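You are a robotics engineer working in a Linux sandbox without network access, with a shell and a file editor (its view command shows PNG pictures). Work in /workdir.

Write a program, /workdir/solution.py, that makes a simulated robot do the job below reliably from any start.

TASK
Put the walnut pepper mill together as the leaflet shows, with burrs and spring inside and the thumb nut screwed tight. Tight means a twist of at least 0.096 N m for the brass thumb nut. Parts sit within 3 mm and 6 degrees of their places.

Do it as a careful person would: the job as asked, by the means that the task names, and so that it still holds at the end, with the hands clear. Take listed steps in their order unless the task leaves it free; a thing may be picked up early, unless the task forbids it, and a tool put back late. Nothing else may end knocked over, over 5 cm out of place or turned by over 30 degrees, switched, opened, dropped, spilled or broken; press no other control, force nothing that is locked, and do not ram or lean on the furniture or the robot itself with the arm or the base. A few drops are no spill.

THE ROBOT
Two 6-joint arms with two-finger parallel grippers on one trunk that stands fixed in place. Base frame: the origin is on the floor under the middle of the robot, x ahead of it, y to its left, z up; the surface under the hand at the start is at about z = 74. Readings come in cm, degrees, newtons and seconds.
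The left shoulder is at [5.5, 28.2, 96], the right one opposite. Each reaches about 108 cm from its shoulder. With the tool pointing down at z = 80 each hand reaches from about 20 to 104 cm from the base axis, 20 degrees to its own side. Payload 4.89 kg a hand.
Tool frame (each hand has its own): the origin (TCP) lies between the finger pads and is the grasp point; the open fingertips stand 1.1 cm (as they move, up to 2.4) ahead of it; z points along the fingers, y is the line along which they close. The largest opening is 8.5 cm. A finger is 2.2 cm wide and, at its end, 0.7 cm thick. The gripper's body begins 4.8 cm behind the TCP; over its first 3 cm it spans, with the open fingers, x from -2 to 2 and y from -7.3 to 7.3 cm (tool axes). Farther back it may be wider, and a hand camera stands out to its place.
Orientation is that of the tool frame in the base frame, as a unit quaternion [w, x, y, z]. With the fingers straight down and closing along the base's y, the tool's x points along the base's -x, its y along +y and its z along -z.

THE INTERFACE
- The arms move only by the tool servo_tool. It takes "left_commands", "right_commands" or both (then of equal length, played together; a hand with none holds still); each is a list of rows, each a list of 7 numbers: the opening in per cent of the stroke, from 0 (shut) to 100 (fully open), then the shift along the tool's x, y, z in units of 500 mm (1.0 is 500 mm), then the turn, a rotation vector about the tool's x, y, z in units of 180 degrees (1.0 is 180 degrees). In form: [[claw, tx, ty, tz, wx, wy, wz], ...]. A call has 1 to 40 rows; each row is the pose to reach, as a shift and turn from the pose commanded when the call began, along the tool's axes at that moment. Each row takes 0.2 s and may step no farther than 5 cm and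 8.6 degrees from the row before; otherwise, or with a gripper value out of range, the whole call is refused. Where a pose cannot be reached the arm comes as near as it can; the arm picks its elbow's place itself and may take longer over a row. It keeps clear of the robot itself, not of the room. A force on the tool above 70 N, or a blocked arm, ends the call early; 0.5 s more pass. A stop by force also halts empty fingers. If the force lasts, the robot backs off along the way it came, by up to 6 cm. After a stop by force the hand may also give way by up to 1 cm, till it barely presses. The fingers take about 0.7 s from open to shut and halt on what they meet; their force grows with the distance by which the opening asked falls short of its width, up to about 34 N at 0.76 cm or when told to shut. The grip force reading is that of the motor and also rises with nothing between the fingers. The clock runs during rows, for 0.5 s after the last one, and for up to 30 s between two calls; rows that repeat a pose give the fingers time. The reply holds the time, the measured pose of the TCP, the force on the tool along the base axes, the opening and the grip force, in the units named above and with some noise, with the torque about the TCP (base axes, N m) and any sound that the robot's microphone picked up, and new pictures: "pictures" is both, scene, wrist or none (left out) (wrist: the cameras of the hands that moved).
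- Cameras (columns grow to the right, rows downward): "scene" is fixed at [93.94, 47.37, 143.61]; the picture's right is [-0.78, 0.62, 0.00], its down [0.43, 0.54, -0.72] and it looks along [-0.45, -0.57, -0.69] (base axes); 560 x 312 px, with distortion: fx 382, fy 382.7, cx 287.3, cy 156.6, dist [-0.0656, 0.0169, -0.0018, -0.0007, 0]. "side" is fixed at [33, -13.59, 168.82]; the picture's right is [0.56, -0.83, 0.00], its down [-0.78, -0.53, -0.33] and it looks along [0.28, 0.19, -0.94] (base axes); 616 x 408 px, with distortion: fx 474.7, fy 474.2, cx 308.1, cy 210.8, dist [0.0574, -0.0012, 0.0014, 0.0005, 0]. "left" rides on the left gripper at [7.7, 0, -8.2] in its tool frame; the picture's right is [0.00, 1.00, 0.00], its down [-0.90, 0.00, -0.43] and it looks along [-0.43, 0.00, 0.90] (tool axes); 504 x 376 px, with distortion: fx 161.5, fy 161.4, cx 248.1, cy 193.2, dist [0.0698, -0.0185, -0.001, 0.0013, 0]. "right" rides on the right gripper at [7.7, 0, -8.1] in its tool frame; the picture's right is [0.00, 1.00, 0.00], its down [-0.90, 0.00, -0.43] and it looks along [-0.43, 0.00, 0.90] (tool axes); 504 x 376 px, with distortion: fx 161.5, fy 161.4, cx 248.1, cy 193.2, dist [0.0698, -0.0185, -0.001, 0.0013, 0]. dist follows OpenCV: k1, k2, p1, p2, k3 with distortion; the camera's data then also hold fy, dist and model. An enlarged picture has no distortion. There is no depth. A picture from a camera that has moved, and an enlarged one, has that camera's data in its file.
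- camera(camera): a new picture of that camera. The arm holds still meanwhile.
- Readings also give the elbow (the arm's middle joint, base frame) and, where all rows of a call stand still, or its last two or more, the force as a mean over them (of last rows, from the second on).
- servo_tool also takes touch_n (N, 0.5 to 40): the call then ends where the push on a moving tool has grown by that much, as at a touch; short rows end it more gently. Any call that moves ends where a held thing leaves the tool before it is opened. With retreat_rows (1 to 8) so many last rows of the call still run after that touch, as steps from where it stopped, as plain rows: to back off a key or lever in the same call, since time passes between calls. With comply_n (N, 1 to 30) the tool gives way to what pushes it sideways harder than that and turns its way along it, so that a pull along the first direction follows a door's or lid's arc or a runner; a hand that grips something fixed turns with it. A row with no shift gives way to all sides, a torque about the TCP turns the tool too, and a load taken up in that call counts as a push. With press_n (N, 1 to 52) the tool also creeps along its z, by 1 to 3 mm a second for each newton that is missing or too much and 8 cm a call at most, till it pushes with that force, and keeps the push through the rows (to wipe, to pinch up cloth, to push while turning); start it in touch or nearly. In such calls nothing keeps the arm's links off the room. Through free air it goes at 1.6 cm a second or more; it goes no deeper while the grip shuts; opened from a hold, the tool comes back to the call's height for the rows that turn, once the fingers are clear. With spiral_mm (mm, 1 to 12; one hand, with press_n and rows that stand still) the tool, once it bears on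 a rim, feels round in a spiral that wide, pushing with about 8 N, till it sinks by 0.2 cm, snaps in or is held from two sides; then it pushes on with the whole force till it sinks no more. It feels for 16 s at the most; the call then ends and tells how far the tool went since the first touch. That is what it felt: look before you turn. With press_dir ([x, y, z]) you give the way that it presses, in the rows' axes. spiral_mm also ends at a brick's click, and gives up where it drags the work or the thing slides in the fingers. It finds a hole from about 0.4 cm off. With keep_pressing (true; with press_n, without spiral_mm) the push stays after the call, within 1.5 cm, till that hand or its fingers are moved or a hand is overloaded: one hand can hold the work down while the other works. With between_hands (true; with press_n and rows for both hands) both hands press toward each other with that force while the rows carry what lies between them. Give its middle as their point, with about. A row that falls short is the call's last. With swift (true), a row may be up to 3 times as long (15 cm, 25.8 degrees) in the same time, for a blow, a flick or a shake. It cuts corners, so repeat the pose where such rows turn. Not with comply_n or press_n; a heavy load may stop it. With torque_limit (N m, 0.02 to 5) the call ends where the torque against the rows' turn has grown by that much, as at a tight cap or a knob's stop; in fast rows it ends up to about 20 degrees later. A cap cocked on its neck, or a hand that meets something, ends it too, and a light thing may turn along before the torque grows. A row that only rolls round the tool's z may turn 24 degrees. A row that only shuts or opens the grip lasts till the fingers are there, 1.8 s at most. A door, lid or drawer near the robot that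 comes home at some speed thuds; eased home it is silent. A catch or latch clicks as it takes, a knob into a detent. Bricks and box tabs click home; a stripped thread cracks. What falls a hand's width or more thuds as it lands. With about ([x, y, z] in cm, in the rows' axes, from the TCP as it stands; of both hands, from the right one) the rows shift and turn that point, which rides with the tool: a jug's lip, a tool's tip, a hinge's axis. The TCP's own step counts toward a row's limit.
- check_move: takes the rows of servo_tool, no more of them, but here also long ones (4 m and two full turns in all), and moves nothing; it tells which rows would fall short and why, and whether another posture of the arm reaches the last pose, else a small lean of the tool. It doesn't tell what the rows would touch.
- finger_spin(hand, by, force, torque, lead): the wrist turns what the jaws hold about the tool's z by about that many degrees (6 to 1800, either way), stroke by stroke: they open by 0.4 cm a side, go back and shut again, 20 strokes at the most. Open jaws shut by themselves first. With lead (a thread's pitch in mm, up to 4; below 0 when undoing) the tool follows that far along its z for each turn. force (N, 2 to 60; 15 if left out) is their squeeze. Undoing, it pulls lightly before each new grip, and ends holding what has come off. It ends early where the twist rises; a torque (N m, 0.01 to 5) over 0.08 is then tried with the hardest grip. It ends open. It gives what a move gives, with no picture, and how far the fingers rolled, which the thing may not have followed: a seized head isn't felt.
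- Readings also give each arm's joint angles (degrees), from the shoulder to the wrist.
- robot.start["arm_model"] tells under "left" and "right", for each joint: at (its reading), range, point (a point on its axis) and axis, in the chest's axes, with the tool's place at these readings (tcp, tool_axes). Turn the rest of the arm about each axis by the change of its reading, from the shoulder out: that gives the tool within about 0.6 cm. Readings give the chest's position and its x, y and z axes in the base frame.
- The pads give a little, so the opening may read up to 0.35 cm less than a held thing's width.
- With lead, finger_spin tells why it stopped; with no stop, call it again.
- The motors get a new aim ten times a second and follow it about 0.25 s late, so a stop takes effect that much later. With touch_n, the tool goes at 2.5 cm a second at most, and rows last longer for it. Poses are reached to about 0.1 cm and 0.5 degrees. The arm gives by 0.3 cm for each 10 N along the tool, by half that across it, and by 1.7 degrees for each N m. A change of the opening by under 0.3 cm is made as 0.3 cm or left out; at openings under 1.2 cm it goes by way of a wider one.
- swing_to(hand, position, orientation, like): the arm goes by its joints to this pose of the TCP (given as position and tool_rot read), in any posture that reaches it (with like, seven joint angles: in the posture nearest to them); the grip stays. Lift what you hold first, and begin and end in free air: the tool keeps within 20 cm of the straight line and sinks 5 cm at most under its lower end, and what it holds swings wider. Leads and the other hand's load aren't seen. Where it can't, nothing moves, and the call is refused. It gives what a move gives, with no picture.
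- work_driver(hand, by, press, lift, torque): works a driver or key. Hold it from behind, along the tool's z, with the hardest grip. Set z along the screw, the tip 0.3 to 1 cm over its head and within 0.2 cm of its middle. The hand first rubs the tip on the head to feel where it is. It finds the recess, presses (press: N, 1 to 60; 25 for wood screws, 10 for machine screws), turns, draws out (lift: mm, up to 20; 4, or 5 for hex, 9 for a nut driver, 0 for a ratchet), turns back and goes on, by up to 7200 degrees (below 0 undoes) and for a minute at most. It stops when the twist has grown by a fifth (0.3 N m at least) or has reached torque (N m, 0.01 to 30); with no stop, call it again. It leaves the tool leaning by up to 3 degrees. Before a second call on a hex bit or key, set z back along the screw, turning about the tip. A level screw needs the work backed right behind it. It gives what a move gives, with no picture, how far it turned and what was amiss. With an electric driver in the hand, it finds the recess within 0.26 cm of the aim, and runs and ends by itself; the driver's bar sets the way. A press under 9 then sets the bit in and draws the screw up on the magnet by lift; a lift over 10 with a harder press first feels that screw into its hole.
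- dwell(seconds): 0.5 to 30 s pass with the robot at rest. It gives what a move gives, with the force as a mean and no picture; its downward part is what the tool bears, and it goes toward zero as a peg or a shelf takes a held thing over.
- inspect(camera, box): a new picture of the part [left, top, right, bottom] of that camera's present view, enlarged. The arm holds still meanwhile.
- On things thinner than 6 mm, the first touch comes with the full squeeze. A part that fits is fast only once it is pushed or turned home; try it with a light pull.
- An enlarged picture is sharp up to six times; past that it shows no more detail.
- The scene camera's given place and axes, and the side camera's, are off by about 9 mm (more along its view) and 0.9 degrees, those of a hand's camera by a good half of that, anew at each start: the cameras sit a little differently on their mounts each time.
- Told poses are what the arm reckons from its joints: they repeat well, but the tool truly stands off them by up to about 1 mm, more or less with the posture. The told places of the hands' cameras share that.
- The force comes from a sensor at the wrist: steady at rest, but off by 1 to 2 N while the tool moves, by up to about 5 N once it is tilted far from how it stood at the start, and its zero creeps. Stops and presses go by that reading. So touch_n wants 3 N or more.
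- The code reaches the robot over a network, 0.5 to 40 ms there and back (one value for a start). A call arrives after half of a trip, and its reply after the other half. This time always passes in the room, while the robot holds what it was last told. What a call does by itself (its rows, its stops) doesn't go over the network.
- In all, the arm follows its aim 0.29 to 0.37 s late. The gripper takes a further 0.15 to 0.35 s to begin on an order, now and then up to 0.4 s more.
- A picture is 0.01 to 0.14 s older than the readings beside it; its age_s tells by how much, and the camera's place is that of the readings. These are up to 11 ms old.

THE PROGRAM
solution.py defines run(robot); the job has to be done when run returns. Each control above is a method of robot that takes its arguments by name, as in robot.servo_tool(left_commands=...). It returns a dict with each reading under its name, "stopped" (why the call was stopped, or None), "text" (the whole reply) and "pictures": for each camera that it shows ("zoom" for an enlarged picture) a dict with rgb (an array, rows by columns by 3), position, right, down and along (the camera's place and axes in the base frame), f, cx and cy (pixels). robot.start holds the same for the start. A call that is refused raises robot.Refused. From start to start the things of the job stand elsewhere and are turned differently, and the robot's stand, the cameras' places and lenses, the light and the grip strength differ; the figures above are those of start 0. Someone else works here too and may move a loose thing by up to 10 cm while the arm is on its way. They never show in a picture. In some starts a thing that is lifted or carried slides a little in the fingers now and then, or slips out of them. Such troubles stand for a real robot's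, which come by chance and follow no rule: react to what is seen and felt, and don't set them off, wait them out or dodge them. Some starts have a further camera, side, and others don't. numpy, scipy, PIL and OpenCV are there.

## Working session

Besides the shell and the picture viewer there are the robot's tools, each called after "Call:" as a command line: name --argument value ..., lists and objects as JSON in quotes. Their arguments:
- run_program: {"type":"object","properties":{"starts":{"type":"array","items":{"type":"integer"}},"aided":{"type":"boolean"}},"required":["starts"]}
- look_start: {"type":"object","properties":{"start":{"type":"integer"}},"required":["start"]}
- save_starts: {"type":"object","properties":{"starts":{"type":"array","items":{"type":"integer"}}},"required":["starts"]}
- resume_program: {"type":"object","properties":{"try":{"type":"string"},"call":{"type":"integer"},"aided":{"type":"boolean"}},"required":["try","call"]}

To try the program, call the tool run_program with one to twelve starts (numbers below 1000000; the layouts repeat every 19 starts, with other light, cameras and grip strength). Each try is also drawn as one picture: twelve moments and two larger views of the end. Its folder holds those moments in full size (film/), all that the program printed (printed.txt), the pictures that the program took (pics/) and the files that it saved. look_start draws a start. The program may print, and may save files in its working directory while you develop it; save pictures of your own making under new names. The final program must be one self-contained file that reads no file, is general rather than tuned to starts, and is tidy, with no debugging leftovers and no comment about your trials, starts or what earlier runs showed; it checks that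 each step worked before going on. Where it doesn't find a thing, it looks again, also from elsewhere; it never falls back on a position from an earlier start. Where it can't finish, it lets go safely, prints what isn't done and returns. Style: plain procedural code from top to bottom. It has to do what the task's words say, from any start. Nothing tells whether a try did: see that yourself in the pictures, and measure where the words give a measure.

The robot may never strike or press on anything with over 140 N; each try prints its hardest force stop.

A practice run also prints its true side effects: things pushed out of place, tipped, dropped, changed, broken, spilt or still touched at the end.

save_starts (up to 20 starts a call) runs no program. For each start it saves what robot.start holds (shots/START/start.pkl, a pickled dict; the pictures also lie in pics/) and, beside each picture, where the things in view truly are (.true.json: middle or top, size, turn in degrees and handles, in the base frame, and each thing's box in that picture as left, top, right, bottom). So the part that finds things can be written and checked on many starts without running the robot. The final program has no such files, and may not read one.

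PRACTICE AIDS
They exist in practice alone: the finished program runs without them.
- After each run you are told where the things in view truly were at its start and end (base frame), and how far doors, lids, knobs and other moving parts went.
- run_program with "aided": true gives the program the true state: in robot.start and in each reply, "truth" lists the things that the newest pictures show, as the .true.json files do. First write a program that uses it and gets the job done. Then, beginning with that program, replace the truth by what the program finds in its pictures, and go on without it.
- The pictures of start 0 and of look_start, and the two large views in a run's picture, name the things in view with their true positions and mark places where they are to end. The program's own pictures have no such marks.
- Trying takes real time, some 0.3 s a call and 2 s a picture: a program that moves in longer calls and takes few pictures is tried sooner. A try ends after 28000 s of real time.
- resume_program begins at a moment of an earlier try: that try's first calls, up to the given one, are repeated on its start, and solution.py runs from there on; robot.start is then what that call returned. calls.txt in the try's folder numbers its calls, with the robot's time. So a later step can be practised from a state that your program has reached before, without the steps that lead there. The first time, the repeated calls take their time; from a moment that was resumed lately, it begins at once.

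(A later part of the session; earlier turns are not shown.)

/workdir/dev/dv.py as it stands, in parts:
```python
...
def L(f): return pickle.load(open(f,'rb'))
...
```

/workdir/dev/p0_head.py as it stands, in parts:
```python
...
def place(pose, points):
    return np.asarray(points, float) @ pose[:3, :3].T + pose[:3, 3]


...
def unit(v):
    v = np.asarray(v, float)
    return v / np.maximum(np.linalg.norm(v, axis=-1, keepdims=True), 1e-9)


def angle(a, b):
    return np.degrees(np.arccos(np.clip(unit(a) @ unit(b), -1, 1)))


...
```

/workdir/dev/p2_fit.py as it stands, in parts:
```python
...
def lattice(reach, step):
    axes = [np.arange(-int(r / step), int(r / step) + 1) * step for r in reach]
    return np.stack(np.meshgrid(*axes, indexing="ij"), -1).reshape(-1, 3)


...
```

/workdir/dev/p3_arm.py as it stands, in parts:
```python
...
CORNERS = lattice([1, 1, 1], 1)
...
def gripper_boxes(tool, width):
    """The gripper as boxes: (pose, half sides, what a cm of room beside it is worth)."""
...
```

```bash
cd /workdir/dev; cat p4_look.py p6_handle.py
```

```text
# ---------------------------------------------------------------- looking through a hand's camera

def snap(cell, hand, box):
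    """An enlarged picture of a box in the hand camera's view, as a view in the base frame."""
    arm = cell["arms"][hand]
    picture = control(cell, "inspect", camera=hand, box=[int(round(edge)) for edge in box])["pictures"]["zoom"]
    told = camera_of(picture)
    if "mount" not in arm:
        arm["mount"] = arm["lens"] = inverse(arm["pose"]) @ told
    arm["pose"] = told @ inverse(arm["mount"])
    boxes = [box for each in cell["arms"].values() for box in gripper_boxes(each["pose"], each["width"])[:-1]]
    return make_view(picture["rgb"], arm["pose"] @ arm["lens"], picture["f"], picture["cx"], picture["cy"],
                     [(inverse(pose), half) for pose, half, _ in boxes])


def look(cell, hand, points, margin=0.6):
    """The sharpest view that takes in these points."""
    arm = cell["arms"][hand]
    lens = arm["picture"]
    size = np.array(lens["rgb"].shape[1::-1])
    local = place(inverse(arm["pose"] @ arm.get("lens", arm["mount"])), points)
    flat = local[:, :2] / np.maximum(local[:, 2:], 1)
    square = np.minimum((flat ** 2).sum(1, keepdims=True), 2.5)
    pixels = [lens["cx"], lens["cy"]] + lens["f"] * flat * (1 + lens["dist"][0] * square + lens["dist"][1] * square ** 2)
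    half = np.ptp(pixels, axis=0) / 2 + margin * lens["f"] / max(local[:, 2].mean(), 5)
    half = size * np.clip((half / size).max(), 1 / 12, 1 / 2)
    middle = np.clip((pixels.min(0) + pixels.max(0)) / 2, half, size - half)
    return snap(cell, hand, np.r_[middle - half, middle + half])


def seen_from(view, base):
    """The same view, told in another frame."""
    return dict(view, pose=inverse(base) @ view["pose"], blocks=[(to_box @ base, half) for to_box, half in view["blocks"]])


def calibrate(cell, hand):
    """Find how the camera really sits on the hand, from its view of the open finger pads."""
    arm = cell["arms"][hand]
    set_jaws(cell, hand, STROKE)
    lens = arm["picture"]
    corner = np.array([lens["cx"], lens["cy"]] * 2)
    views = [snap(cell, hand, corner + np.array([left, 12, left + 110, 94]) * lens["f"] / 161.5) for left in (-128, 18)]
    pairs = [(PADS, dict(seen_from(view, arm["pose"]), blocks=())) for view in views]
    loose = [0.5] * 3 + [2] * 3
    pose, share = settle(pairs, [PADS_IN_TOOL], lattice([1.5] * 3, 0.12), 0.12, loose)
    if share > 0.55:
        arm["lens"] = PADS_IN_TOOL @ inverse(refine(pairs, pose, loose)) @ arm["lens"]
    return share > 0.55


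def spins(pose, angles):
    return [pose @ frame(rot=turn([0, 0, spin])) for spin in angles]


def find_in_hand(cell, hand):
    """Measure how the load lies between the fingers."""
    arm = cell["arms"][hand]
    name, held = arm["load"]
    model = MODELS[name]
    view = seen_from(look(cell, hand, place(arm["pose"] @ held, model["skin"]), 0.9), arm["pose"])
    pivot = place(held, (LOWEST[name] + 0.5) * UP)
    starts = [turned(pose, [0, tip, 0], pivot) for tip in (0, -8, 8)
              for pose in spins(held, (0, -12, 12) if name in KEYED else (0,))]
    loose = [0.3, 0.15, 0.3, 2, 4, 4]
    near = settle([(model, view)], [held], lattice([0.25, 0.15, 0.25], 0.05), 0.05, loose)
    wide = settle([(model, view)], starts, lattice([1.0, 0.2, 1.0], 0.07), 0.07, loose)
    pose, share = wide if wide[1] > near[1] + 0.08 else near
    if share < 0.3:
        raise Trouble("the %s is not to be seen between the fingers" % name)
    arm["load"] = name, pose
    return pose


def mill_solids(cell):
    return [pair for name in ("foot", *cell["done"]) for pair in raised(SOLIDS[name], SEAT[name])]


def views_of_mill(cell, hand, tool, spread, points):
    """Two views from either side of the shaft, with the hand kept as it is in the given pose."""
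    arm = cell["arms"][hand]
    eye = (tool @ arm["lens"])[:3, 3]
    tip = place(cell["parts"]["foot"], SHAFT_TOP * UP)
    ahead, side = unit(tool[:3, 0] * [1, 1, 0]), unit(tool[:3, 1] * [1, 1, 0])
    forward = -0.28 if tool[2, 0] > 0.25 else 0.28
    things = obstacles(cell, hand)
    views = []
    for sign in (1, -1):
        for scale in (1, 0.6, 0.3):
            offset = scale * (eye[2] - tip[2]) * (forward * ahead + sign * spread * side)
            stand = shifted(tool, (tip + offset - eye) * [1, 1, 0])
            if room_at(cell, hand, stand, arm["width"], things, True) > 0.4:
                travel(cell, hand, stand)
                views.append(look(cell, hand, points, 1.0))
                if arm["load"]:
                    views[-1]["blocks"] += [(inverse(pose), half) for pose, half, _ in load_box(arm, arm["pose"])]
                break
    if not views:
        raise Trouble("there is no room to look at the mill")
    return views


def fit_mill(cell, views):
    """Measure the place and turn of the mill as far as it is built."""
    model = make_model(mill_solids(cell))
    pairs = [(model, view) for view in views]
    pose, share = settle(pairs, [cell["parts"]["foot"]], lattice([0.9, 0.9, 0.2], 0.07), 0.07,
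                         [0.3, 0.3, 0.2, 0.2, 0.2, 2])
    if share < 0.3:
        raise Trouble("the mill is not where it was")
    others = mill_solids(cell)[:2] + mill_solids(cell)[4:]
    pairs = [(make_model(SOLIDS["foot"][2:], 0.1, others), view) for view in views]
    loose = [0.08, 0.08, 0.03, 0.1, 0.1, 6]
    turns = (0,) if cell["done"] else np.arange(0, 90, 10)
    fits = [refine(pairs, start, loose, (3, 2, 2, 1.5, 1.5)) for start in spins(pose, turns)]
    pose = refine(pairs, max(fits, key=lambda fit: np.divide(*support(pairs, fit))), loose, (2, 1.5, 1.5))
    for name in ("foot", *cell["done"]):
        cell["parts"][name] = pose @ frame(SEAT[name] * UP)
    return pose


# ---------------------------------------------------------------- choosing a grip

def grip_on(name, spin, lean, height, limits):
    """A part's pose in the tool frame when it is held near the fingertips at that height on its axis.

    limits are (direction, distance) pairs in the part's frame: how far the pads may reach from the gripped point.
    """
    rot = tool_rot(spin, lean)
    corners = np.array([[x * (1.1 - PAD_CORNER), 0, fingertip(WIDTH[name]) - PAD_CORNER] for x in (-1, 1)])
    point = corners.mean(0) - [0.3 * np.sign(lean) * (abs(lean) < 35), 0, 0.6]
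    for direction, distance in limits * 6:
        way = (direction @ rot) * [1, 0, 1]
        over = ((corners - point) @ way).max() + PAD_CORNER * np.linalg.norm(way) - distance
        point = point + max(over, 0) * way / max(way @ way, 0.1)
    return inverse(frame(height * UP - rot @ point, rot))


def upright_grip(name, spin, lean, extra=0.0):
    return grip_on(name, spin, lean, LOWEST[name] + extra + 0.5, [(-UP, 0.5)])


def back_off(tool, distance):
    """A pose on the way in to a grip: as nearly above it as the open fingers allow."""
    return shifted(tool, distance * unit(UP - tool[2, 1] * tool[:3, 1]))


def strain(arm, tool):
    """How awkward a pose is for an arm, from 0 to about 1."""
    stance = posture(arm, tool)
    return 0.5 * (stance["roll"] / 166) ** 4 + 5 * max(stance["stretch"] - 0.85, 0) + \
        max(-tool[1, 3] * arm["side"], 0) / 60


def rate(cell, hand, tool, width, things):
    """The worth of a pose that is reached from above: its room, less its strain; None where it won't do."""
    room = room_at(cell, hand, tool, width, things)
    for height in (3, 7, 11, 15):
        if room > 0.15:
            room = min(room, room_at(cell, hand, back_off(tool, height), width, things))
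    return min(room, 1.2) - 0.4 * strain(cell["arms"][hand], tool) if room > 0.15 else None


def pick_ratings(cell, hand, name, grips):
    """(worth, grip, opening) for each grip with which a loose part can be taken."""
    points, weights = obstacles(cell, hand, [name], False)
    own = place(cell["parts"][name], MODELS[name]["skin"])
    things = np.concatenate([points, own]), np.r_[weights, np.full(len(own), 4.0)]
    for held in grips:
        tool = cell["parts"][name] @ inverse(held)
        for play, cost in ((1.6, 0), (0.9, 0.3)) if tool[2, 2] < -0.3 else ():
            worth = rate(cell, hand, tool, WIDTH[name] + play, things)
            if worth is not None:
                yield worth - cost, held, WIDTH[name] + play


def seat_ratings(cell, hand, name, held, turns):
    """{turn on the shaft: worth} for each turn with which a held part can be brought to its seat."""
    things = obstacles(cell, hand, [name, "foot", *cell["done"]], False)
    seat = cell["parts"]["foot"] @ frame((SEAT[name] + 0.3) * UP)
    rated = {spin: rate(cell, hand, pose @ inverse(held), WIDTH[name] + 1.2, things)
             for spin, pose in zip(turns, spins(seat, turns))}
    return {spin: worth for spin, worth in rated.items() if worth is not None}


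def plan_mount(cell, name, hands=HANDS):
    """The best (hand, grip, opening) that takes a part from where it lies straight to its seat, or None."""
    plans = []
    for hand in hands:
        for rank, lean in enumerate(LEANS[name]):
            seats = seat_ratings(cell, hand, name, upright_grip(name, 0, lean), range(0, 360, 15))
            for extra in (0, 0.3) if name == "crank" or angle(cell["parts"][name][:3, 2], UP) > 8 else (0,):
                for spin in range(0, 360, 15):
                    fitting = [worth for turned_by, worth in seats.items()
                               if name not in KEYED or (turned_by - spin) % 90 == 0]
                    grips = [upright_grip(name, spin, lean, extra)] if fitting else []
                    plans += [(worth + max(fitting) - 0.5 * rank - extra, hand, held, opening)
                              for worth, held, opening in pick_ratings(cell, hand, name, grips)]
    return max(plans, key=lambda plan: plan[0])[1:] if plans else None


def shifting_grips(cell, name):
    """Grips with which a part can be set down upright, or on its side if it is upside down."""
    part = cell["parts"][name]
    tilt = angle(part[:3, 2], UP)
    if tilt < 40:
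        grips = [upright_grip(name, spin, lean, extra) for spin in range(0, 360, 15) for lean in (0, 25, -25, 45)
                 for extra in ((0, 0.3) if tilt > 8 or name == "crank" else (0,))]
        knob = frame([-4.9, 0, 0])
        return grips + [upright_grip(name, spin, lean, 0.9) @ knob for spin in range(0, 360, 15) for lean in (0, 25, -25)
                        if name == "crank"]
    down, waist = -part[2, :3], WAIST[name]
    middle = place(part, waist * UP)
    floor = (down, middle[2] - ground(cell, middle) - 0.2)
    if tilt < 125:
        return [grip_on(name, heading_of(down) + spin, lean, waist, [floor, (-UP, waist - 0.15)])
                for spin in (-15, 0, 15, 165, 180, 195) for lean in (-45, -35, 35, 45, 55)]
    return [grip_on(name, spin, lean, waist, [floor, (-np.sign(lean) * level(spin), WIDTH[name] / 2 - 0.15)])
            for spin in range(0, 360, 15) for lean in (-135, 135)]


def plan_shift(cell, name, hands=HANDS):
    """The best (hand, grip, opening) for moving a part to a better place, or None."""
    plans = [(worth - 0.5 * (np.linalg.norm(held[:2, 3]) > 4.5 and name == "crank"), hand, held, opening)
             for hand in hands for worth, held, opening in pick_ratings(cell, hand, name, shifting_grips(cell, name))]
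    return max(plans, key=lambda plan: plan[0])[1:] if plans else None


def free_spots(cell, name, near):
    """Places on the board with room all round, the best first."""
    spots = place(cell["board"], lattice([8, 22, 0], 2) - [1, 0, 0])
    room = np.full(len(spots), 7.0)
    for other, pose in cell["parts"].items():
        points = place(pose, MODELS[other]["skin"])
        gaps = np.linalg.norm(spots[:, None, :2] - points[:, :2], axis=2) - 0.4 * (points[:, 2] - spots[:, 2:])
        room = np.minimum(room, gaps.min(1) - MODELS[name]["half"][0] + 1)
    handy = np.abs(spots[:, 1]) + np.abs(spots[:, 0] - 62)
    return spots[np.argsort(0.04 * np.linalg.norm(spots - near, axis=1) + (0.2 if name == "foot" else 0.03) * handy - room)]


# ---------------------------------------------------------------- taking and mounting

def check_load(cell, hand):
    arm = cell["arms"][hand]
    name = arm["load"][0]
    if abs(arm["width"] - WIDTH[name]) > 0.45:
        raise Trouble("the %s is not in the fingers" % name)


def refit_part(cell, name, views, reach):
    """Measure a loose part again in close views."""
    pose, pairs = at_rest(cell, name, cell["parts"][name]), [(MODELS[name], view) for view in views]
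    loose = [0.3, 0.3, 0.015, 0.3, 0.3, 4] if angle(pose[:3, 2], UP) < 5 else [0.3, 0.3, 0.08, 4, 4, 4]
    turns = dict(cone=range(0, 180, 9), crank=(0, -5, 5)).get(name, (0,)) if reach > 0.5 else (0,)
    pose = settle(pairs, spins(pose, turns), lattice([reach, reach, 0], 0.06), 0.06, loose)[0]
    if np.divide(*support(pairs[-1:], pose, 2.5)) < 0.35:
        raise Trouble("the %s is not where it was" % name)
    cell["parts"][name] = at_rest(cell, name, pose)


def take(cell, name, plan):
    """Pick a loose part up; plan(hands) chooses hand, grip and opening.  Returns the hand."""
    hand, held, opening = plan(HANDS)
    arm, skin = cell["arms"][hand], MODELS[name]["skin"]
    park(cell, HANDS[hand == "left"])
    tool = cell["parts"][name] @ inverse(held)
    travel(cell, hand, lifted(tool, safe_height(cell, hand, tool)), opening)
    views = [look(cell, hand, place(cell["parts"][name], skin), 1.5)]
    refit_part(cell, name, views, 1.0)
    hand, held, opening = plan([hand])
    travel(cell, hand, back_off(cell["parts"][name] @ inverse(held), 3.5), opening)
    views.append(look(cell, hand, place(cell["parts"][name], skin)))
    refit_part(cell, name, views, 0.4)
    tool = cell["parts"][name] @ inverse(held)
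    move(cell, hand, back_off(tool, 2.5))
    if move(cell, hand, tool, 0.5, touch_n=6) and np.linalg.norm(arm["pose"][:3, 3] - tool[:3, 3]) > 0.3:
        raise Trouble("the fingers met something on their way to the %s" % name)
    set_jaws(cell, hand, 0)
    arm["load"] = name, held
    del cell["parts"][name]
    check_load(cell, hand)
    move(cell, hand, shifted(arm["aim"], 2.5 * UP), 0.8)
    check_load(cell, hand)
    return hand


def steer(cell, hand, goal, within_cm=0.05):
    """Bring the tool to a pose as closely as the arm can, correcting by its readings."""
    arm = cell["arms"][hand]
    move(cell, hand, goal, 1.0)
    for _ in range(3):
        miss = goal[:3, 3] - arm["pose"][:3, 3]
        if np.hypot(*miss[:2]) < within_cm:
            break
        aim = shifted(arm["aim"], miss * [1, 1, 0])
        servo(cell, hand, [shifted(aim, 0.3 * UP), aim, aim])


def sight_seat(cell, hand):
    """Hover by the shaft and measure it and the load; returns the tool's pose with the load at the foot's origin."""
    arm = cell["arms"][hand]
    name = arm["load"][0]
    held = find_in_hand(cell, hand)
    seats = seat_ratings(cell, hand, name, held, range(0, 360, 90 if name in KEYED else 15))
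    if not seats:
        raise Trouble("the %s can't be brought to its seat with this grip" % name)
    foot = cell["parts"]["foot"]
    if name == "crank" and "nut" in cell["parts"]:
        to_nut = place(inverse(foot), cell["parts"]["nut"][:3, 3])
        seats = {spin: worth - max(level(spin) @ to_nut, 0) * 100 / np.linalg.norm(to_nut) ** 3
                 for spin, worth in seats.items()}
    spin = frame(rot=turn([0, 0, max(seats, key=seats.get)]))
    tool = foot @ spin @ inverse(held)
    tool = lifted(tool, safe_height(cell, hand, tool))
    views = views_of_mill(cell, hand, tool, 0.4, place(foot, MODELS["foot"]["skin"]))
    check_load(cell, hand)
    found = fit_mill(cell, views)
    quarter = 90 * round(wrap(heading_of(foot[:3, 0]) - heading_of(found[:3, 0])) / 90)
    seat = frame(found[:3, 3], turn([0, 0, heading_of(found[:3, 0]) + quarter])) @ spin
    return seat @ inverse(find_in_hand(cell, hand)), seat


def lowest_release(cell, hand, tool, name):
    """How far down the shaft the hand can bring its load before it would touch the mill."""
    points = place(cell["parts"]["foot"], make_model(mill_solids(cell))["edges"][:, :3])
    width = cell["arms"][hand]["width"]
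    for height in np.arange(SEAT[name], SHAFT_TOP, 0.05):
        boxes = gripper_boxes(shifted(tool, height * UP), width)
        if clearance(cell, boxes, (points, np.ones(len(points)))) > 0.1:
            return height
    return SHAFT_TOP


def let_go(cell, hand, pose):
    """Open the fingers; the load is then taken to lie at that pose."""
    arm = cell["arms"][hand]
    name = arm["load"][0]
    set_jaws(cell, hand, WIDTH[name] + 1.2)
    arm["load"], cell["parts"][name] = None, pose
    move(cell, hand, lifted(arm["aim"], safe_height(cell, hand, arm["aim"])), 1.5)


def mount(cell, hand):
    """Thread the load on the shaft and lower it to its seat."""
    arm = cell["arms"][hand]
    name = arm["load"][0]
    tool, seat = sight_seat(cell, hand)
    release = lowest_release(cell, hand, tool, name)
    move(cell, hand, shifted(tool, (SHAFT_TOP + 1.5) * UP), 2.0)
    steer(cell, hand, shifted(tool, (SHAFT_TOP + 0.4) * UP))
    tool = shifted(arm["aim"], (tool[2, 3] - arm["aim"][2, 3]) * UP)
    for height, step in ((SHOULDER - 0.6, 0.12), (release + 1.2, 0.5), (release, 0.12)):
        if height >= release and tool[2, 3] + height < arm["aim"][2, 3] and \
                move(cell, hand, shifted(tool, height * UP), step, touch_n=5):
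            break
    print(name, "release %.2f" % release, "got to %.2f" % (arm["pose"][2, 3] - tool[2, 3]))
    let_go(cell, hand, seat @ frame(SEAT[name] * UP))
    if name in KEYED:
        cell["parts"]["foot"] = seat
    cell["done"].append(name)


def set_down(cell, hand):
    """Put the load down on a free spot of the board, as nearly upright as the grip allows."""
    arm = cell["arms"][hand]
    held, name = find_in_hand(cell, hand), arm["load"][0]
    lean = np.degrees(np.arctan2(held[0, 2], -held[2, 2]))
    lean -= 90 * np.sign(lean) * (abs(lean) > 90)
    things = obstacles(cell, hand)
    places = []
    for rank, spot in enumerate(free_spots(cell, name, arm["pose"][:3, 3])[:40:4]):
        for heading in range(0, 360, 20):
            part = frame(rot=tool_rot(heading, lean)) @ held
            part = at_rest(cell, name, shifted(part, spot - place(part, MODELS[name]["middle"])))
            worth = rate(cell, hand, shifted(part @ inverse(held), 0.3 * UP), WIDTH[name] + 1.2, things)
            if worth is not None:
                places.append((worth - 0.15 * rank, part))
    if not places:
        raise Trouble("there is no room to put the %s down" % name)
    part = max(places, key=lambda pair: pair[0])[1]
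    tool = part @ inverse(held)
    travel(cell, hand, shifted(tool, 1.5 * UP))
    check_load(cell, hand)
    move(cell, hand, shifted(tool, -0.05 * UP), 0.1, touch_n=3.5)
    let_go(cell, hand, part)


def plan_hold(cell, hand):
    """The best (worth, tool pose) with which a hand can steady the mill by its foot, or None."""
    things = obstacles(cell, hand, ["foot"], False)
    tools = [cell["parts"]["foot"] @ inverse(upright_grip("foot", spin, 60)) for spin in range(0, 360, 15)]
    rated = [(rate(cell, hand, tool, 8.0, things), tool) for tool in tools]
    return max((pair for pair in rated if pair[0] is not None), key=lambda pair: pair[0], default=None)


def steady_mill(cell, hand):
    plan = plan_hold(cell, hand)
    if plan is None:
        raise Trouble("the %s hand has no room to steady the mill" % hand)
    travel(cell, hand, back_off(plan[1], 2.5), 8.0)
    move(cell, hand, plan[1], 0.4, touch_n=6)
    servo(cell, hand, [cell["arms"][hand]["aim"]] * 3, WIDTH["foot"] + 0.5)
    set_jaws(cell, hand, 0)
    if abs(cell["arms"][hand]["width"] - WIDTH["foot"]) > 0.45:
        raise Trouble("the mill's foot is not in the fingers")
```

```bash
cd /workdir/dev; cat dbg.py r1.py r2.py dv.py sf.py
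```

```text
# ---- development tail
import pickle, time, traceback
np.set_printoptions(precision=2, suppress=True, linewidth=160)
NAMES={'mill foot':'foot','white cone burr':'cone','grey ring burr':'ring','steel spring':'spring','walnut barrel':'barrel','brass bearing disc':'disc','walnut mill head':'head','brass crank':'crank','brass thumb nut':'nut','grey plastic board':'board'}
D=dict(truth={},n=0,t=0,log=open('log.txt','w'))
def log(*a): print('%.1f'%D['t'],*a,file=D['log'],flush=True)
def note(r):
    for t in r.get('truth',[]) or []:
        if t['name'] in NAMES: D['truth'][NAMES[t['name']]]=t
    D['t']=r.get('time',D['t'])
_control=control
def control(cell,name,**a):
    r=_control(cell,name,**a); note(r); D['calls']=D.get('calls',0)+1
    if name=='inspect': D['pic']=r['pictures']['zoom']
    else:
        h=a.get('hand') or ('left' if 'left_commands' in a else 'right')
        log('#%d'%D['calls'],name,h,len(a.get(h+'_commands',[])),{k:v for k,v in a.items() if 'commands' not in k},cell['arms'][h]['pose'][:3,3],'F',r[h+'_ft_force'],'T',r[h+'_wrist_torque'],'w',r[h+'_grip_width'],'j7',r[h+'_joint angles'][6],r['stopped'] or '',
            ' | '.join(l for l in r['text'].split('\n') if not l.startswith(('left_','right_','time:','chest'))))
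    return r
_snap=snap
def snap(cell,hand,box):
    v=_snap(cell,hand,box); D['n']+=1; v['id']=D['n']; p=D['pic']; a=cell['arms'][hand]
    pickle.dump(dict(jpg=cv2.imencode('.png',p['rgb'])[1],pose=v['pose'],f=v['f'],c=v['centre'],blocks=v['blocks'],hand=hand,tool=a['pose'],lens=a['lens'],width=a['width'],load=a['load'],parts=dict(cell.get('parts',{})),done=list(cell.get('done',[])),board=cell.get('board'),truth=dict(D['truth'])),open('v%03d.pkl'%D['n'],'wb'))
    log('#%d'%D['calls'],'view',D['n'],hand,np.round(box))
    return v
_settle=settle
def settle(pairs,*a,**k):
    pose,q=_settle(pairs,*a,**k)
    if not D.get('quiet'):
        nm=[n for n,m in MODELS.items() if m is pairs[0][0]]
        log('   fit',nm,[v.get('id') for _,v in pairs],'%.2f'%q,pose[:3,3],'z',pose[:3,2],'yaw %.1f'%heading_of(pose[:3,0]))
        D.setdefault('fits',[]).append((nm[0] if nm else pairs[0][0]['solids'],[(v.get('id'),v['pose']) for _,v in pairs],pose,q)); pickle.dump(D['fits'],open('fits.pkl','wb'))
    return pose,q
def truth_pose(t):
    p=np.array(t['centre'],float); p[2]=t['foot_top_z'][0]
    if t['name']=='brass crank': p-=2.4*level(t['yaw'])
    return frame(p,turn([0,0,t['yaw']]))
def true_survey(cell):
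    b=D['truth']['board']; cell['board']=frame(b['centre'][:2]+[b['foot_top_z'][1]],turn([0,0,b['yaw']+90]))
    cell['parts']={n:truth_pose(t) for n,t in D['truth'].items() if n!='board'}
def checkpoint(cell,tag):
    pickle.dump(({k:v for k,v in cell.items() if k!='robot'},D['truth']),open('ck_%s_%d.pkl'%(tag,D['calls']),'wb')); log('checkpoint',tag,D['calls'])
def tr(*names): return ' '.join('%s %s %s tilt %s yaw %s;'%(n,D['truth'][n]['centre'],D['truth'][n]['foot_top_z'],D['truth'][n]['tilt'],D['truth'][n]['yaw']) for n in names)
def run(robot):
    note(robot.start)
    cell=dict(robot=robot,arms={h:make_arm(robot.start,h) for h in HANDS},done=[])
    for h in HANDS: print(calibrate(cell,h))
    true_survey(cell)
    try:
      for name in ORDER:
        for k in range(3):
          try:
            if name=='nut' and plan_mount(cell,name) is None:
                set_down(cell,take(cell,name,lambda hands:plan_shift(cell,name,hands)))
            hand=take(cell,name,lambda hands:plan_mount(cell,name,hands)); break
          except Trouble as e:
            print(e)
            for h in HANDS: cell['arms'][h]['load']=None; set_jaws(cell,h,6)
            note(robot.camera(camera='scene')); D['calls']+=1
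            cell['parts'][name]=truth_pose(D['truth'][name])
        if name=='nut': break
        mount(cell,hand)
        look(cell,hand,place(cell['parts']['foot'],MODELS['foot']['skin']))
        print(hand,tr(name),cell['parts']['foot'][:3,3],'%.1f'%heading_of(cell['parts']['foot'][:3,0]))
      park(cell,hand); other=HANDS[hand=='left']; arm=cell['arms'][hand]
      steady_mill(cell,other)
      tool,seat=sight_seat(cell,hand)
      move(cell, hand, shifted(tool, (SHAFT_TOP + 1.5) * UP), 2.0)
      steer(cell, hand, shifted(tool, (SHAFT_TOP + 0.4) * UP))
      cell['tool']=tool; checkpoint(cell,'nut')
      move(cell,hand,shifted(arm['aim'],-1.2*UP),.08,touch_n=4)
      print('touch at',arm['pose'][2,3]-tool[2,3])
      for k in range(4):
        r=control(cell,'finger_spin',hand=hand,by=1080,force=20,torque=.13,lead=1)
        print(r['stopped'],[l for l in r['text'].split('\n') if not l.startswith(('left_','right_','time:','chest'))],arm['pose'][2,3]-tool[2,3])
        look(cell,hand,place(cell['parts']['foot'],[[0,0,13],[0,0,16]]),2)
        print(tr('nut','foot'))
        if r['stopped']: break
    except Exception: traceback.print_exc()
def run(robot):
    note(robot.start)
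    cell=dict(robot=robot,arms={h:make_arm(robot.start,h) for h in HANDS},done=[])
    true_survey(cell)
    park(cell,'right'); h='left'; arm=cell['arms'][h]; out=[]; shown=0
    for pos in ([62,-2,100],[45,15,100]):
      travel(cell,h,frame(pos,tool_rot(180)))
      for op in (8.5,3):
        set_jaws(cell,h,op)
        for lean in (27.5,45,60,-45):
          s=''
          for hd in range(0,360,20):
            goal=frame([pos[0],pos[1],78],tool_rot(hd,lean)); way=None
            for det in (0,360):
                w=glide(arm['aim'],goal,detour=det); st=[posture(arm,p) for p in w]
                if None not in st and np.abs(np.diff([x['roll'] for x in st])).max()<90: way=w; break
            if way is None: s+='-'; continue
            way=way[2::3]+[goal]
            steps=[inverse(arm['aim'])@p for p in way]
            rows=[[100*op/8.5,*map(float,np.r_[p[:3,3]/50,turn_vector(p[:3,:3])/180])] for p in steps]
            try: t=robot.check_move(left_commands=rows)['text']
            except robot.Refused as e: t='refused '+str(e)
            bad='short' in t or 'refused' in t
            if bad and shown<3: print(t[:400]); shown+=1
            s+='X' if bad else '.'
            out.append((pos,op,lean,hd,bad,t,goal,st[-1]))
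          print(pos,op,lean,s)
    pickle.dump((out,arm),open('chk.pkl','wb'))
import os,sys,pickle,glob,time
import numpy as np
np.set_printoptions(precision=3, suppress=True, linewidth=160)
for _f in sorted(glob.glob('/workdir/dev/p[0-9]_*.py')): exec(compile(open(_f).read(),_f,'exec'))
from PIL import Image, ImageDraw
def L(f): return pickle.load(open(f,'rb'))
CAL0={'right':np.array([0.235,0.55,0.236,0.049,-0.192,-0.327]),'left':np.array([-0.594,0.104,0.82,-0.369,0.243,-0.157])}
def told(z):
    u,s,v=np.linalg.svd(np.array([z['right'],z['down'],z['along']]).T); return frame(z['position'],u@v)
def V(z,cal=CAL0,blocks=()):
    c=cal[z['cam']]
    return make_view(z['rgb'],told(z)@frame(c[:3],turn(c[3:])),z['f'],z['cx'],z['cy'],blocks)
def draw(view,items,s=1.0,text='',crop=None,gamma=0.7):
    im=np.uint8(255*(np.clip(view['image'],0,255)/255)**gamma)
    o=np.zeros(2)
    if crop is not None:
        c,half=crop; u,d=project(view,c); h=half*view['f']/d; o=u-h; s=s/(2*h)
        im=cv2.warpAffine(im,np.array([[s,0,-o[0]*s+s/2-.5],[0,s,-o[1]*s+s/2-.5]]),(int(round(2*h*s)),)*2,flags=cv2.INTER_CUBIC)
    elif s!=1: im=cv2.resize(im,None,fx=s,fy=s,interpolation=cv2.INTER_CUBIC)
    m=Image.fromarray(im); d=ImageDraw.Draw(m)
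    for model,pose in items:
        P,u,n,l=outline(model,pose,view)
        if len(P)<3: continue
        g,w=nearest_edges(view,u,n,1.5)
        for a,b,ww in zip((u-o+.5)*s-.5,n,w):
            t=b[::-1]*[1,-1]*1.2
            d.line([tuple(a-t),tuple(a+t)],fill=(0,255,0) if ww>.4 else (255,0,0))
    d.text((3,3),text,fill=(255,0,255))
    return m
def grid(ims,cols,out='/workdir/pics/s.png'):
    w=max(m.width for m in ims);h=max(m.height for m in ims)
    W=Image.new('RGB',(w*cols,h*((len(ims)+cols-1)//cols)))
    for i,m in enumerate(ims): W.paste(m,((i%cols)*w,(i//cols)*h))
    W.save(out)
NAMES={'mill foot':'foot','white cone burr':'cone','grey ring burr':'ring','steel spring':'spring','walnut barrel':'barrel','brass bearing disc':'disc','walnut mill head':'head','brass crank':'crank','brass thumb nut':'nut'}
def truth_pose(t):
    p=np.array(t['centre'],float); p[2]=t['foot_top_z'][0]
    if t['name']=='brass crank': p-=2.4*level(t['yaw'])
    return frame(p,turn([0,0,t['yaw']]))
def rect(view,pose,xr,yr,s=150,step=.2,plane='xy',z=0,gamma=.7):
    xs=np.arange(xr[0],xr[1],1/s); ys=np.arange(yr[1],yr[0],-1/s)
    X,Y=np.meshgrid(xs,ys); P=np.dstack([X,Y,0*X+z] if plane=='xy' else [X,0*X+z,Y])
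    u=np.float32(project(view,place(pose,P))[0])
    im=cv2.remap(view.get('rgb',view['image']),u,None,cv2.INTER_CUBIC)
    m=Image.fromarray(np.uint8(255*(np.clip(im,0,255)/255.)**gamma)).convert('RGBA'); ov=Image.new('RGBA',m.size,(0,0,0,0)); d=ImageDraw.Draw(ov)
    for x in np.arange(np.ceil(xr[0]/step)*step,xr[1],step):
        d.line([((x-xr[0])*s,0),((x-xr[0])*s,m.height)],fill=(0,255,255,60)); d.text(((x-xr[0])*s+2,2),'%g'%round(x,2),fill=(255,0,255,255))
    for y in np.arange(np.ceil(yr[0]/step)*step,yr[1],step):
        d.line([(0,(yr[1]-y)*s),(m.width,(yr[1]-y)*s)],fill=(0,255,255,60)); d.text((2,(yr[1]-y)*s+1),'%g'%round(y,2),fill=(255,0,255,255))
    return Image.alpha_composite(m,ov).convert('RGB')
def RV(run,i):
    z=L(f'{run}/v{i:03d}.pkl'); v=make_view(cv2.imdecode(z['jpg'],1),z['pose'],z['f'],*z['c'],z['blocks']); v['z']=z; v['id']=i; return v
def fit_items(run):
    for nm,vs,pose,q in L(run+'/fits.pkl'):
        M=MODELS[nm] if isinstance(nm,str) else None
        yield nm,M,vs,pose,q
def fixc(solids):
    return [tuple(s and (dict(s,section=CIRCLE) if len(s['section'][0])==48 else s) for s in p) for p in solids]
def showfits(run,ids,s=378,cols=4):
    ims=[]; seen={}
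    for nm,vs,pose,q in L(run+'/fits.pkl'):
        for i,vp in vs:
            if i in ids: seen[i]=(nm,vp,pose,q)
    for i in ids:
        v=RV(run,i)
        if i not in seen: ims.append(draw(v,[],s=s/504,text=str(i))); continue
        nm,vp,pose,q=seen[i]; M=MODELS[nm] if isinstance(nm,str) else make_model(fixc(nm))
        v=seen_from(v,v['pose']@inverse(vp))
        ims.append(draw(v,[(M,pose)],s=s/504,text='%d %.2f'%(i,q)))
    grid(ims,cols)
from dv import *
run=glob.glob(f'../runs/{sys.argv[1]}*')[0]
showfits(run,[int(a) for a in sys.argv[4:]],int(sys.argv[2]),int(sys.argv[3]))
```

```bash
cd /workdir/dev; cat > t9.py <<'E'
from dv import *
out,arm=L(glob.glob('../runs/012*')[0]+'/chk.pkl')
def segd(p,a,b):
    t=np.clip((p-a)@(b-a)/((b-a)@(b-a)),0,1); return np.linalg.norm(p-a-t[...,None]*(b-a),axis=-1)
rows=[]
for pos,op,lean,hd,bad,t,goal,st in out:
    w,k,f,e=st['joints']
    pts=np.concatenate([place(p,CORNERS*h) for p,h,_ in gripper_boxes(goal,op)[:-4]+gripper_boxes(goal,op)[-3:]])
    across=unit(f-k)
    rows.append((bad,pos[0],op,lean,hd,segd(pts,f,e).min(),np.linalg.norm(pts-f,axis=1).min(),across@goal[:3,2],st['roll'],angle(goal[:3,2],e-f),np.linalg.norm(goal[:3,3]-f), segd(goal[:3,3],f,e)))
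rows=np.array(rows,float)
print(rows[np.argsort(rows[:,5])][:25])
print([t[:300] for pos,op,lean,hd,bad,t,goal,st in out if bad][:2])
E
python t9.py; ls ../runs; cat ../runs/011*/printed.txt | tail -20; grep -n "out of reach" ../runs/011*/log.txt | cut -c1-600
```

```text
[[   0.      62.       8.5     60.      60.       4.459    4.459    0.841  -63.909   98.8     17.882   17.882]
 [   0.      62.       3.      60.      60.       4.459    4.459    0.841  -63.909   98.8     17.882   17.882]
 [   0.      45.       3.      60.      60.       4.572    4.572    0.843  -64.9    111.95    17.845   17.845]
 [   0.      45.       8.5     60.      60.       4.572    4.572    0.843  -64.9    111.95    17.845   17.845]
 [   0.      45.       8.5     60.      80.       5.284    5.284    0.747  -40.489   98.65    19.513   19.513]
 [   0.      45.       3.      60.      80.       5.284    5.284    0.747  -40.489   98.65    19.513   19.513]
 [   0.      62.       3.      60.      80.       5.492    5.492    0.737  -38.974   77.918   19.689   19.689]
 [   0.      62.       8.5     60.      80.       5.492    5.492    0.737  -38.974   77.918   19.689   19.689]
 [   0.      45.       3.      60.      40.       5.937    5.937    0.861 -102.447  120.562   17.521   17.521]
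 [   1.      45.       8.5     60.      40.       5.937    5.937    0.861 -102.447  120.562   17.521   17.521]
 [   1.      62.       8.5     60.      40.       5.95     5.95     0.862 -101.567  116.915   17.508   17.508]
 [   0.      62.       3.      60.      40.       5.95     5.95     0.862 -101.567  116.915   17.508   17.508]
 [   0.      62.       3.      45.      60.       6.939    6.939    0.694  -74.778  109.808   20.375   20.375]
 [   0.      62.       8.5     45.      60.       6.939    6.939    0.694  -74.778  109.808   20.375   20.375]
 [   0.      45.       8.5     45.      80.       7.042    7.042    0.63   -54.306  113.335   21.371   21.371]
 [   0.      45.       3.      45.      80.       7.042    7.042    0.63   -54.306  113.335   21.371   21.371]
 [   0.      45.       3.      45.      60.       7.195    7.195    0.699  -77.478  125.935   20.309   20.309]
 [   0.      45.       8.5     45.      60.       7.195    7.195    0.699  -77.478  125.935   20.309   20.309]
 [   0.      62.       8.5     45.      80.       7.389    7.389    0.616  -51.485   91.95    21.585   21.585]
 [   0.      62.       3.      45.      80.       7.389    7.389    0.616  -51.485   91.95    21.585   21.585]
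 [   0.      45.       8.5     60.     100.       7.589    7.589    0.601  -25.722   86.585   21.815   21.815]
 [   0.      45.       3.      60.     100.       7.589    7.589    0.601  -25.722   86.585   21.815   21.815]
 [   0.      62.       3.      60.      20.       7.667    7.667    0.767 -136.392  128.876   19.185   19.185]
 [   0.      62.       8.5     60.      20.       7.667    7.667    0.767 -136.392  128.876   19.185   19.185]
 [   1.      45.       3.      60.      20.       7.823    7.823    0.754 -138.464  117.091   19.398   19.398]]
["left hand would fall short: row 9 (row 9: the arm would meet the robot's body; short by 0.5 cm and 3.0 degrees; no clear posture reaches the last pose from here; it does with the tool turned by [6.0, 5.0, 13.0] degrees about the base axes)", "left hand would fall short: row 10, 11 (row 10: the arm would meet the robot's body; short by 0.5 cm and 4.0 degrees; no clear posture reaches the last pose from here; it does with the tool turned by [7.0, 0.0, 13.0] degrees about the base axes)"]
002_start0
003_start0
004_start0
005_start0
006_start0
007_start0
007_start12
007_start18
007_start3
007_start5
007_start7
008_start0
009_start0
010_start0
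011_start0
012_start0
right cone [61.8, -2.0, 77.4] [76.6, 78.2] tilt 0 yaw -95.0; [61.79 -2.16 75.2 ] -95.0
ring release 1.75 got to 1.76
left ring [61.9, -2.1, 77.5] [76.6, 78.4] tilt 0 yaw -158.0; [61.79 -2.08 75.23] -97.6
spring release 3.00 got to 3.05
right spring [61.8, -2.0, 79.4] [78.2, 80.6] tilt 0 yaw -72.0; [61.8  -2.09 75.19] -94.6
barrel release 1.40 got to 1.36
left barrel [61.8, -2.0, 81.0] [76.6, 85.4] tilt 0 yaw 130.0; [61.77 -2.04 75.26] -93.0
disc release 9.90 got to 9.97
right disc [61.8, -2.0, 85.3] [84.8, 85.7] tilt 0 yaw -50.0; [61.8  -2.12 75.21] -95.2
head release 10.55 got to 10.66
right head [61.8, -2.0, 87.0] [85.7, 88.2] tilt 0 yaw -55.0; [61.78 -2.08 75.17] -97.1
crank release 13.05 got to 13.09
right crank [61.9, 0.4, 89.3] [87.8, 90.8] tilt 7 yaw 86.0; [61.74 -2.13 75.25] 86.5
Traceback (most recent call last):
  File "solution.py", line 1099, in run
    steady_mill(cell,other)
    ~~~~~~~~~~~^^^^^^^^^^^^
  File "solution.py", line 1031, in steady_mill
    raise Trouble("the mill's foot is not in the fingers")
<run_path>.Trouble: the mill's foot is not in the fingers
256:385.6 #199 servo_tool left 7 {} [60.92 -2.38 94.52] F [-0.4, 1.5, 0.7] T [-0.2, 0.17, -0.14] w 8.06 j7 -94.9  left hand out of reach, approached as far as the arm can: row 1 (row 1: the arm would meet the robot's body; short by 0.4 cm and 1.0 degrees) | left joints allow a turn about the tool's z of: [0.0, -120.0]
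```

View /workdir/start0/pics/000_scene.png

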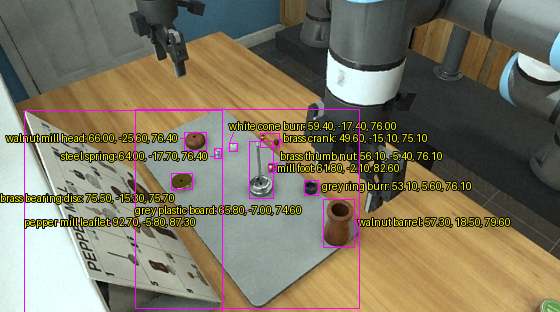

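```bash
cd /workdir/dev; cat >> t9.py <<'E'
print(rows[rows[:,0]>0])
res=[]
for pos,op,lean,hd,bad,t,goal,st in out:
    w,k,f,e=st['joints']
    d=[segd(place(p,lattice([2,2,2],1)/2*h),f,e).min() for p,h,_ in gripper_boxes(goal,op)]
    res.append((bad,pos[0],op,lean,hd,min(d[:10]),*d[10:]))
res=np.array(res,float); print(res[res[:,0]>0]); 
for c in (5,6,8,9,10): print(c,res[np.argsort(res[:,c])][:6])
print([t[:100] for pos,op,lean,hd,bad,t,goal,st in out if bad])
E
python t9.py | tail -55; sed -n 250,262p ../runs/011*/log.txt | cut -c1-250
```

```text
 [   0.      45.       8.5     45.      80.       7.042    7.042    0.63   -54.306  113.335   21.371   21.371]
 [   0.      45.       3.      45.      80.       7.042    7.042    0.63   -54.306  113.335   21.371   21.371]
 [   0.      45.       3.      45.      60.       7.195    7.195    0.699  -77.478  125.935   20.309   20.309]
 [   0.      45.       8.5     45.      60.       7.195    7.195    0.699  -77.478  125.935   20.309   20.309]
 [   0.      62.       8.5     45.      80.       7.389    7.389    0.616  -51.485   91.95    21.585   21.585]
 [   0.      62.       3.      45.      80.       7.389    7.389    0.616  -51.485   91.95    21.585   21.585]
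 [   0.      45.       8.5     60.     100.       7.589    7.589    0.601  -25.722   86.585   21.815   21.815]
 [   0.      45.       3.      60.     100.       7.589    7.589    0.601  -25.722   86.585   21.815   21.815]
 [   0.      62.       3.      60.      20.       7.667    7.667    0.767 -136.392  128.876   19.185   19.185]
 [   0.      62.       8.5     60.      20.       7.667    7.667    0.767 -136.392  128.876   19.185   19.185]
 [   1.      45.       3.      60.      20.       7.823    7.823    0.754 -138.464  117.091   19.398   19.398]]
["left hand would fall short: row 9 (row 9: the arm would meet the robot's body; short by 0.5 cm and 3.0 degrees; no clear posture reaches the last pose from here; it does with the tool turned by [6.0, 5.0, 13.0] degrees about the base axes)", "left hand would fall short: row 10, 11 (row 10: the arm would meet the robot's body; short by 0.5 cm and 4.0 degrees; no clear posture reaches the last pose from here; it does with the tool turned by [7.0, 0.0, 13.0] degrees about the base axes)"]
[[   1.      62.       8.5     60.      40.       5.95     5.95     0.862 -101.567  116.915   17.508   17.508]
 [   1.      45.       8.5     60.       0.      11.906   12.183    0.457 -162.737  105.014   23.86    23.631]
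 [   1.      45.       8.5     60.      20.       7.823    7.823    0.754 -138.464  117.091   19.398   19.398]
 [   1.      45.       8.5     60.      40.       5.937    5.937    0.861 -102.447  120.562   17.521   17.521]
 [   1.      45.       3.      60.       0.      11.906   12.183    0.457 -162.737  105.014   23.86    23.631]
 [   1.      45.       3.      60.      20.       7.823    7.823    0.754 -138.464  117.091   19.398   19.398]]
[[ 1.    62.     8.5   60.    40.     9.178  5.95   7.621 12.215  9.193  9.418]
 [ 1.    45.     8.5   60.     0.    15.51  11.906  8.991 14.089 13.843 14.218]
 [ 1.    45.     8.5   60.    20.    11.024  7.823  9.177 11.835 11.684 12.212]
 [ 1.    45.     8.5   60.    40.     9.172  5.937  7.674 12.177  9.267  9.511]
 [ 1.    45.     3.    60.     0.    15.51  11.906  8.991 14.089 13.843 14.218]
 [ 1.    45.     3.    60.    20.    11.024  7.823  9.177 11.835 11.684 12.212]]
5 [[ 0.    45.     3.    60.    40.     9.172  5.937  7.674 12.177  9.267  9.511]
 [ 1.    45.     8.5   60.    40.     9.172  5.937  7.674 12.177  9.267  9.511]
 [ 1.    62.     8.5   60.    40.     9.178  5.95   7.621 12.215  9.193  9.418]
 [ 0.    62.     3.    60.    40.     9.178  5.95   7.621 12.215  9.193  9.418]
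 [ 0.    62.     8.5   60.    20.    10.834  7.641  9.409 11.757 12.362 14.154]
 [ 0.    62.     3.    60.    20.    10.834  7.641  9.409 11.757 12.362 14.154]]
6 [[ 0.    45.     3.    60.    40.     9.172  5.937  7.674 12.177  9.267  9.511]
 [ 1.    45.     8.5   60.    40.     9.172  5.937  7.674 12.177  9.267  9.511]
 [ 1.    62.     8.5   60.    40.     9.178  5.95   7.621 12.215  9.193  9.418]
 [ 0.    62.     3.    60.    40.     9.178  5.95   7.621 12.215  9.193  9.418]
 [ 0.    62.     3.    60.    20.    10.834  7.641  9.409 11.757 12.362 14.154]
 [ 0.    62.     8.5   60.    20.    10.834  7.641  9.409 11.757 12.362 14.154]]
8 [[  0.     62.      8.5   -45.    240.     14.241  11.562   8.895   9.044  16.715  19.879]
 [  0.     62.      3.    -45.    240.     14.241  11.562   8.895   9.044  16.715  19.879]
 [  0.     45.      3.    -45.    240.     13.924  11.194   8.761   9.1    16.516  19.64 ]
 [  0.     45.      8.5   -45.    240.     13.924  11.194   8.761   9.1    16.516  19.64 ]
 [  0.     45.      8.5   -45.    260.     16.715  14.121  10.675   9.743  18.386  21.791]
 [  0.     45.      3.    -45.    260.     16.545  14.121  10.675   9.743  18.386  21.791]]
9 [[ 0.    62.     8.5   60.    60.    12.136  9.858  7.552 14.552  5.393  4.459]
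 [ 0.    62.     3.    60.    60.    12.137  9.858  7.552 14.552  5.393  4.459]
 [ 0.    45.     3.    60.    60.    12.014  9.691  7.482 14.476  5.442  4.572]
 [ 0.    45.     8.5   60.    60.    12.014  9.691  7.482 14.476  5.442  4.572]
 [ 0.    45.     8.5   60.    80.    15.415 12.526  9.655 16.575  6.579  5.284]
 [ 0.    45.     3.    60.    80.    14.909 12.526  9.655 16.575  6.579  5.284]]
10 [[ 0.    62.     8.5   60.    60.    12.136  9.858  7.552 14.552  5.393  4.459]
 [ 0.    62.     3.    60.    60.    12.137  9.858  7.552 14.552  5.393  4.459]
 [ 0.    45.     3.    60.    60.    12.014  9.691  7.482 14.476  5.442  4.572]
 [ 0.    45.     8.5   60.    60.    12.014  9.691  7.482 14.476  5.442  4.572]
 [ 0.    45.     8.5   60.    80.    15.415 12.526  9.655 16.575  6.579  5.284]
 [ 0.    45.     3.    60.    80.    14.909 12.526  9.655 16.575  6.579  5.284]]
["left hand would fall short: row 9 (row 9: the arm would meet the robot's body; short by 0.5 cm and 3", "left hand would fall short: row 10, 11 (row 10: the arm would meet the robot's body; short by 0.5 cm", "left hand would fall short: row 10 (row 10: the arm would meet the robot's body; short by 0.4 cm and", "left hand would fall short: row 9 (row 9: the arm would meet the robot's body; short by 0.4 cm and 3", "left hand would fall short: row 10, 11 (row 10: the arm would meet the robot's body; short by 0.5 cm", "left hand would fall short: row 10 (row 10: the arm would meet the robot's body; short by 0.4 cm and"]
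370.1 #193 servo_tool right 6 {'touch_n': 6} [ 60.72 -17.03  77.89] F [-0.4, -0.4, 0.6] T [0.07, -0.06, 0.02] w 3.61 j7 5.7  right joints allow a turn about the tool's z of: [170.0, -180.0]
372.0 #194 servo_tool right 3 {} [ 60.72 -17.03  77.88] F [-0.5, -0.5, 0.4] T [0.09, -0.08, 0.02] w 1.98 j7 5.7  right joints allow a turn about the tool's z of: [170.0, -180.0]
373.6 #195 servo_tool right 5 {} [ 60.71 -17.04  80.38] F [-0.4, 0.0, -0.7] T [0.01, -0.07, 0.0] w 1.98 j7 5.7  right joints allow a turn about the tool's z of: [170.0, -180.0]
376.0 #196 servo_tool right 8 {} [ 60.66 -17.07  94.68] F [-0.3, -0.3, 0.1] T [0.05, -0.02, 0.0] w 1.98 j7 5.7  right joints allow a turn about the tool's z of: [170.0, -180.0]
379.0 #197 servo_tool right 12 {} [ 46.01 -45.96 105.25] F [-0.3, -0.1, 0.1] T [0.02, -0.03, -0.03] w 1.98 j7 -24.9  right joints allow a turn about the tool's z of: [200.0, -150.0]
384.8 #198 servo_tool left 24 {} [60.47 -0.76 94.89] F [-0.4, 2.1, 0.4] T [-0.21, 0.13, -0.2] w 8.06 j7 -88.0  left joints allow a turn about the tool's z of: [10.0, -120.0]
385.6 #199 servo_tool left 7 {} [60.92 -2.38 94.52] F [-0.4, 1.5, 0.7] T [-0.2, 0.17, -0.14] w 8.06 j7 -94.9  left hand out of reach, approached as far as the arm can: row 1 (row 1: the arm would meet the robot's body; short by 0.4 cm and 1.0 degrees
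387.9 #200 servo_tool left 8 {'touch_n': 6} [60.93 -2.34 92.01] F [-0.8, 1.6, 0.8] T [-0.21, 0.14, -0.17] w 8.06 j7 -95.0  left joints allow a turn about the tool's z of: [0.0, -120.0]
389.6 #201 servo_tool left 3 {} [60.93 -2.34 91.99] F [-0.9, 1.6, 0.5] T [-0.17, 0.12, -0.18] w 6.16 j7 -94.9  left joints allow a turn about the tool's z of: [10.0, -130.0]
391.6 #202 servo_tool left 3 {} [60.93 -2.34 92.  ] F [-0.6, 1.1, 0.7] T [-0.16, 0.17, -0.11] w 0.0 j7 -94.9  left joints allow a turn about the tool's z of: [80.0, -270.0]
```

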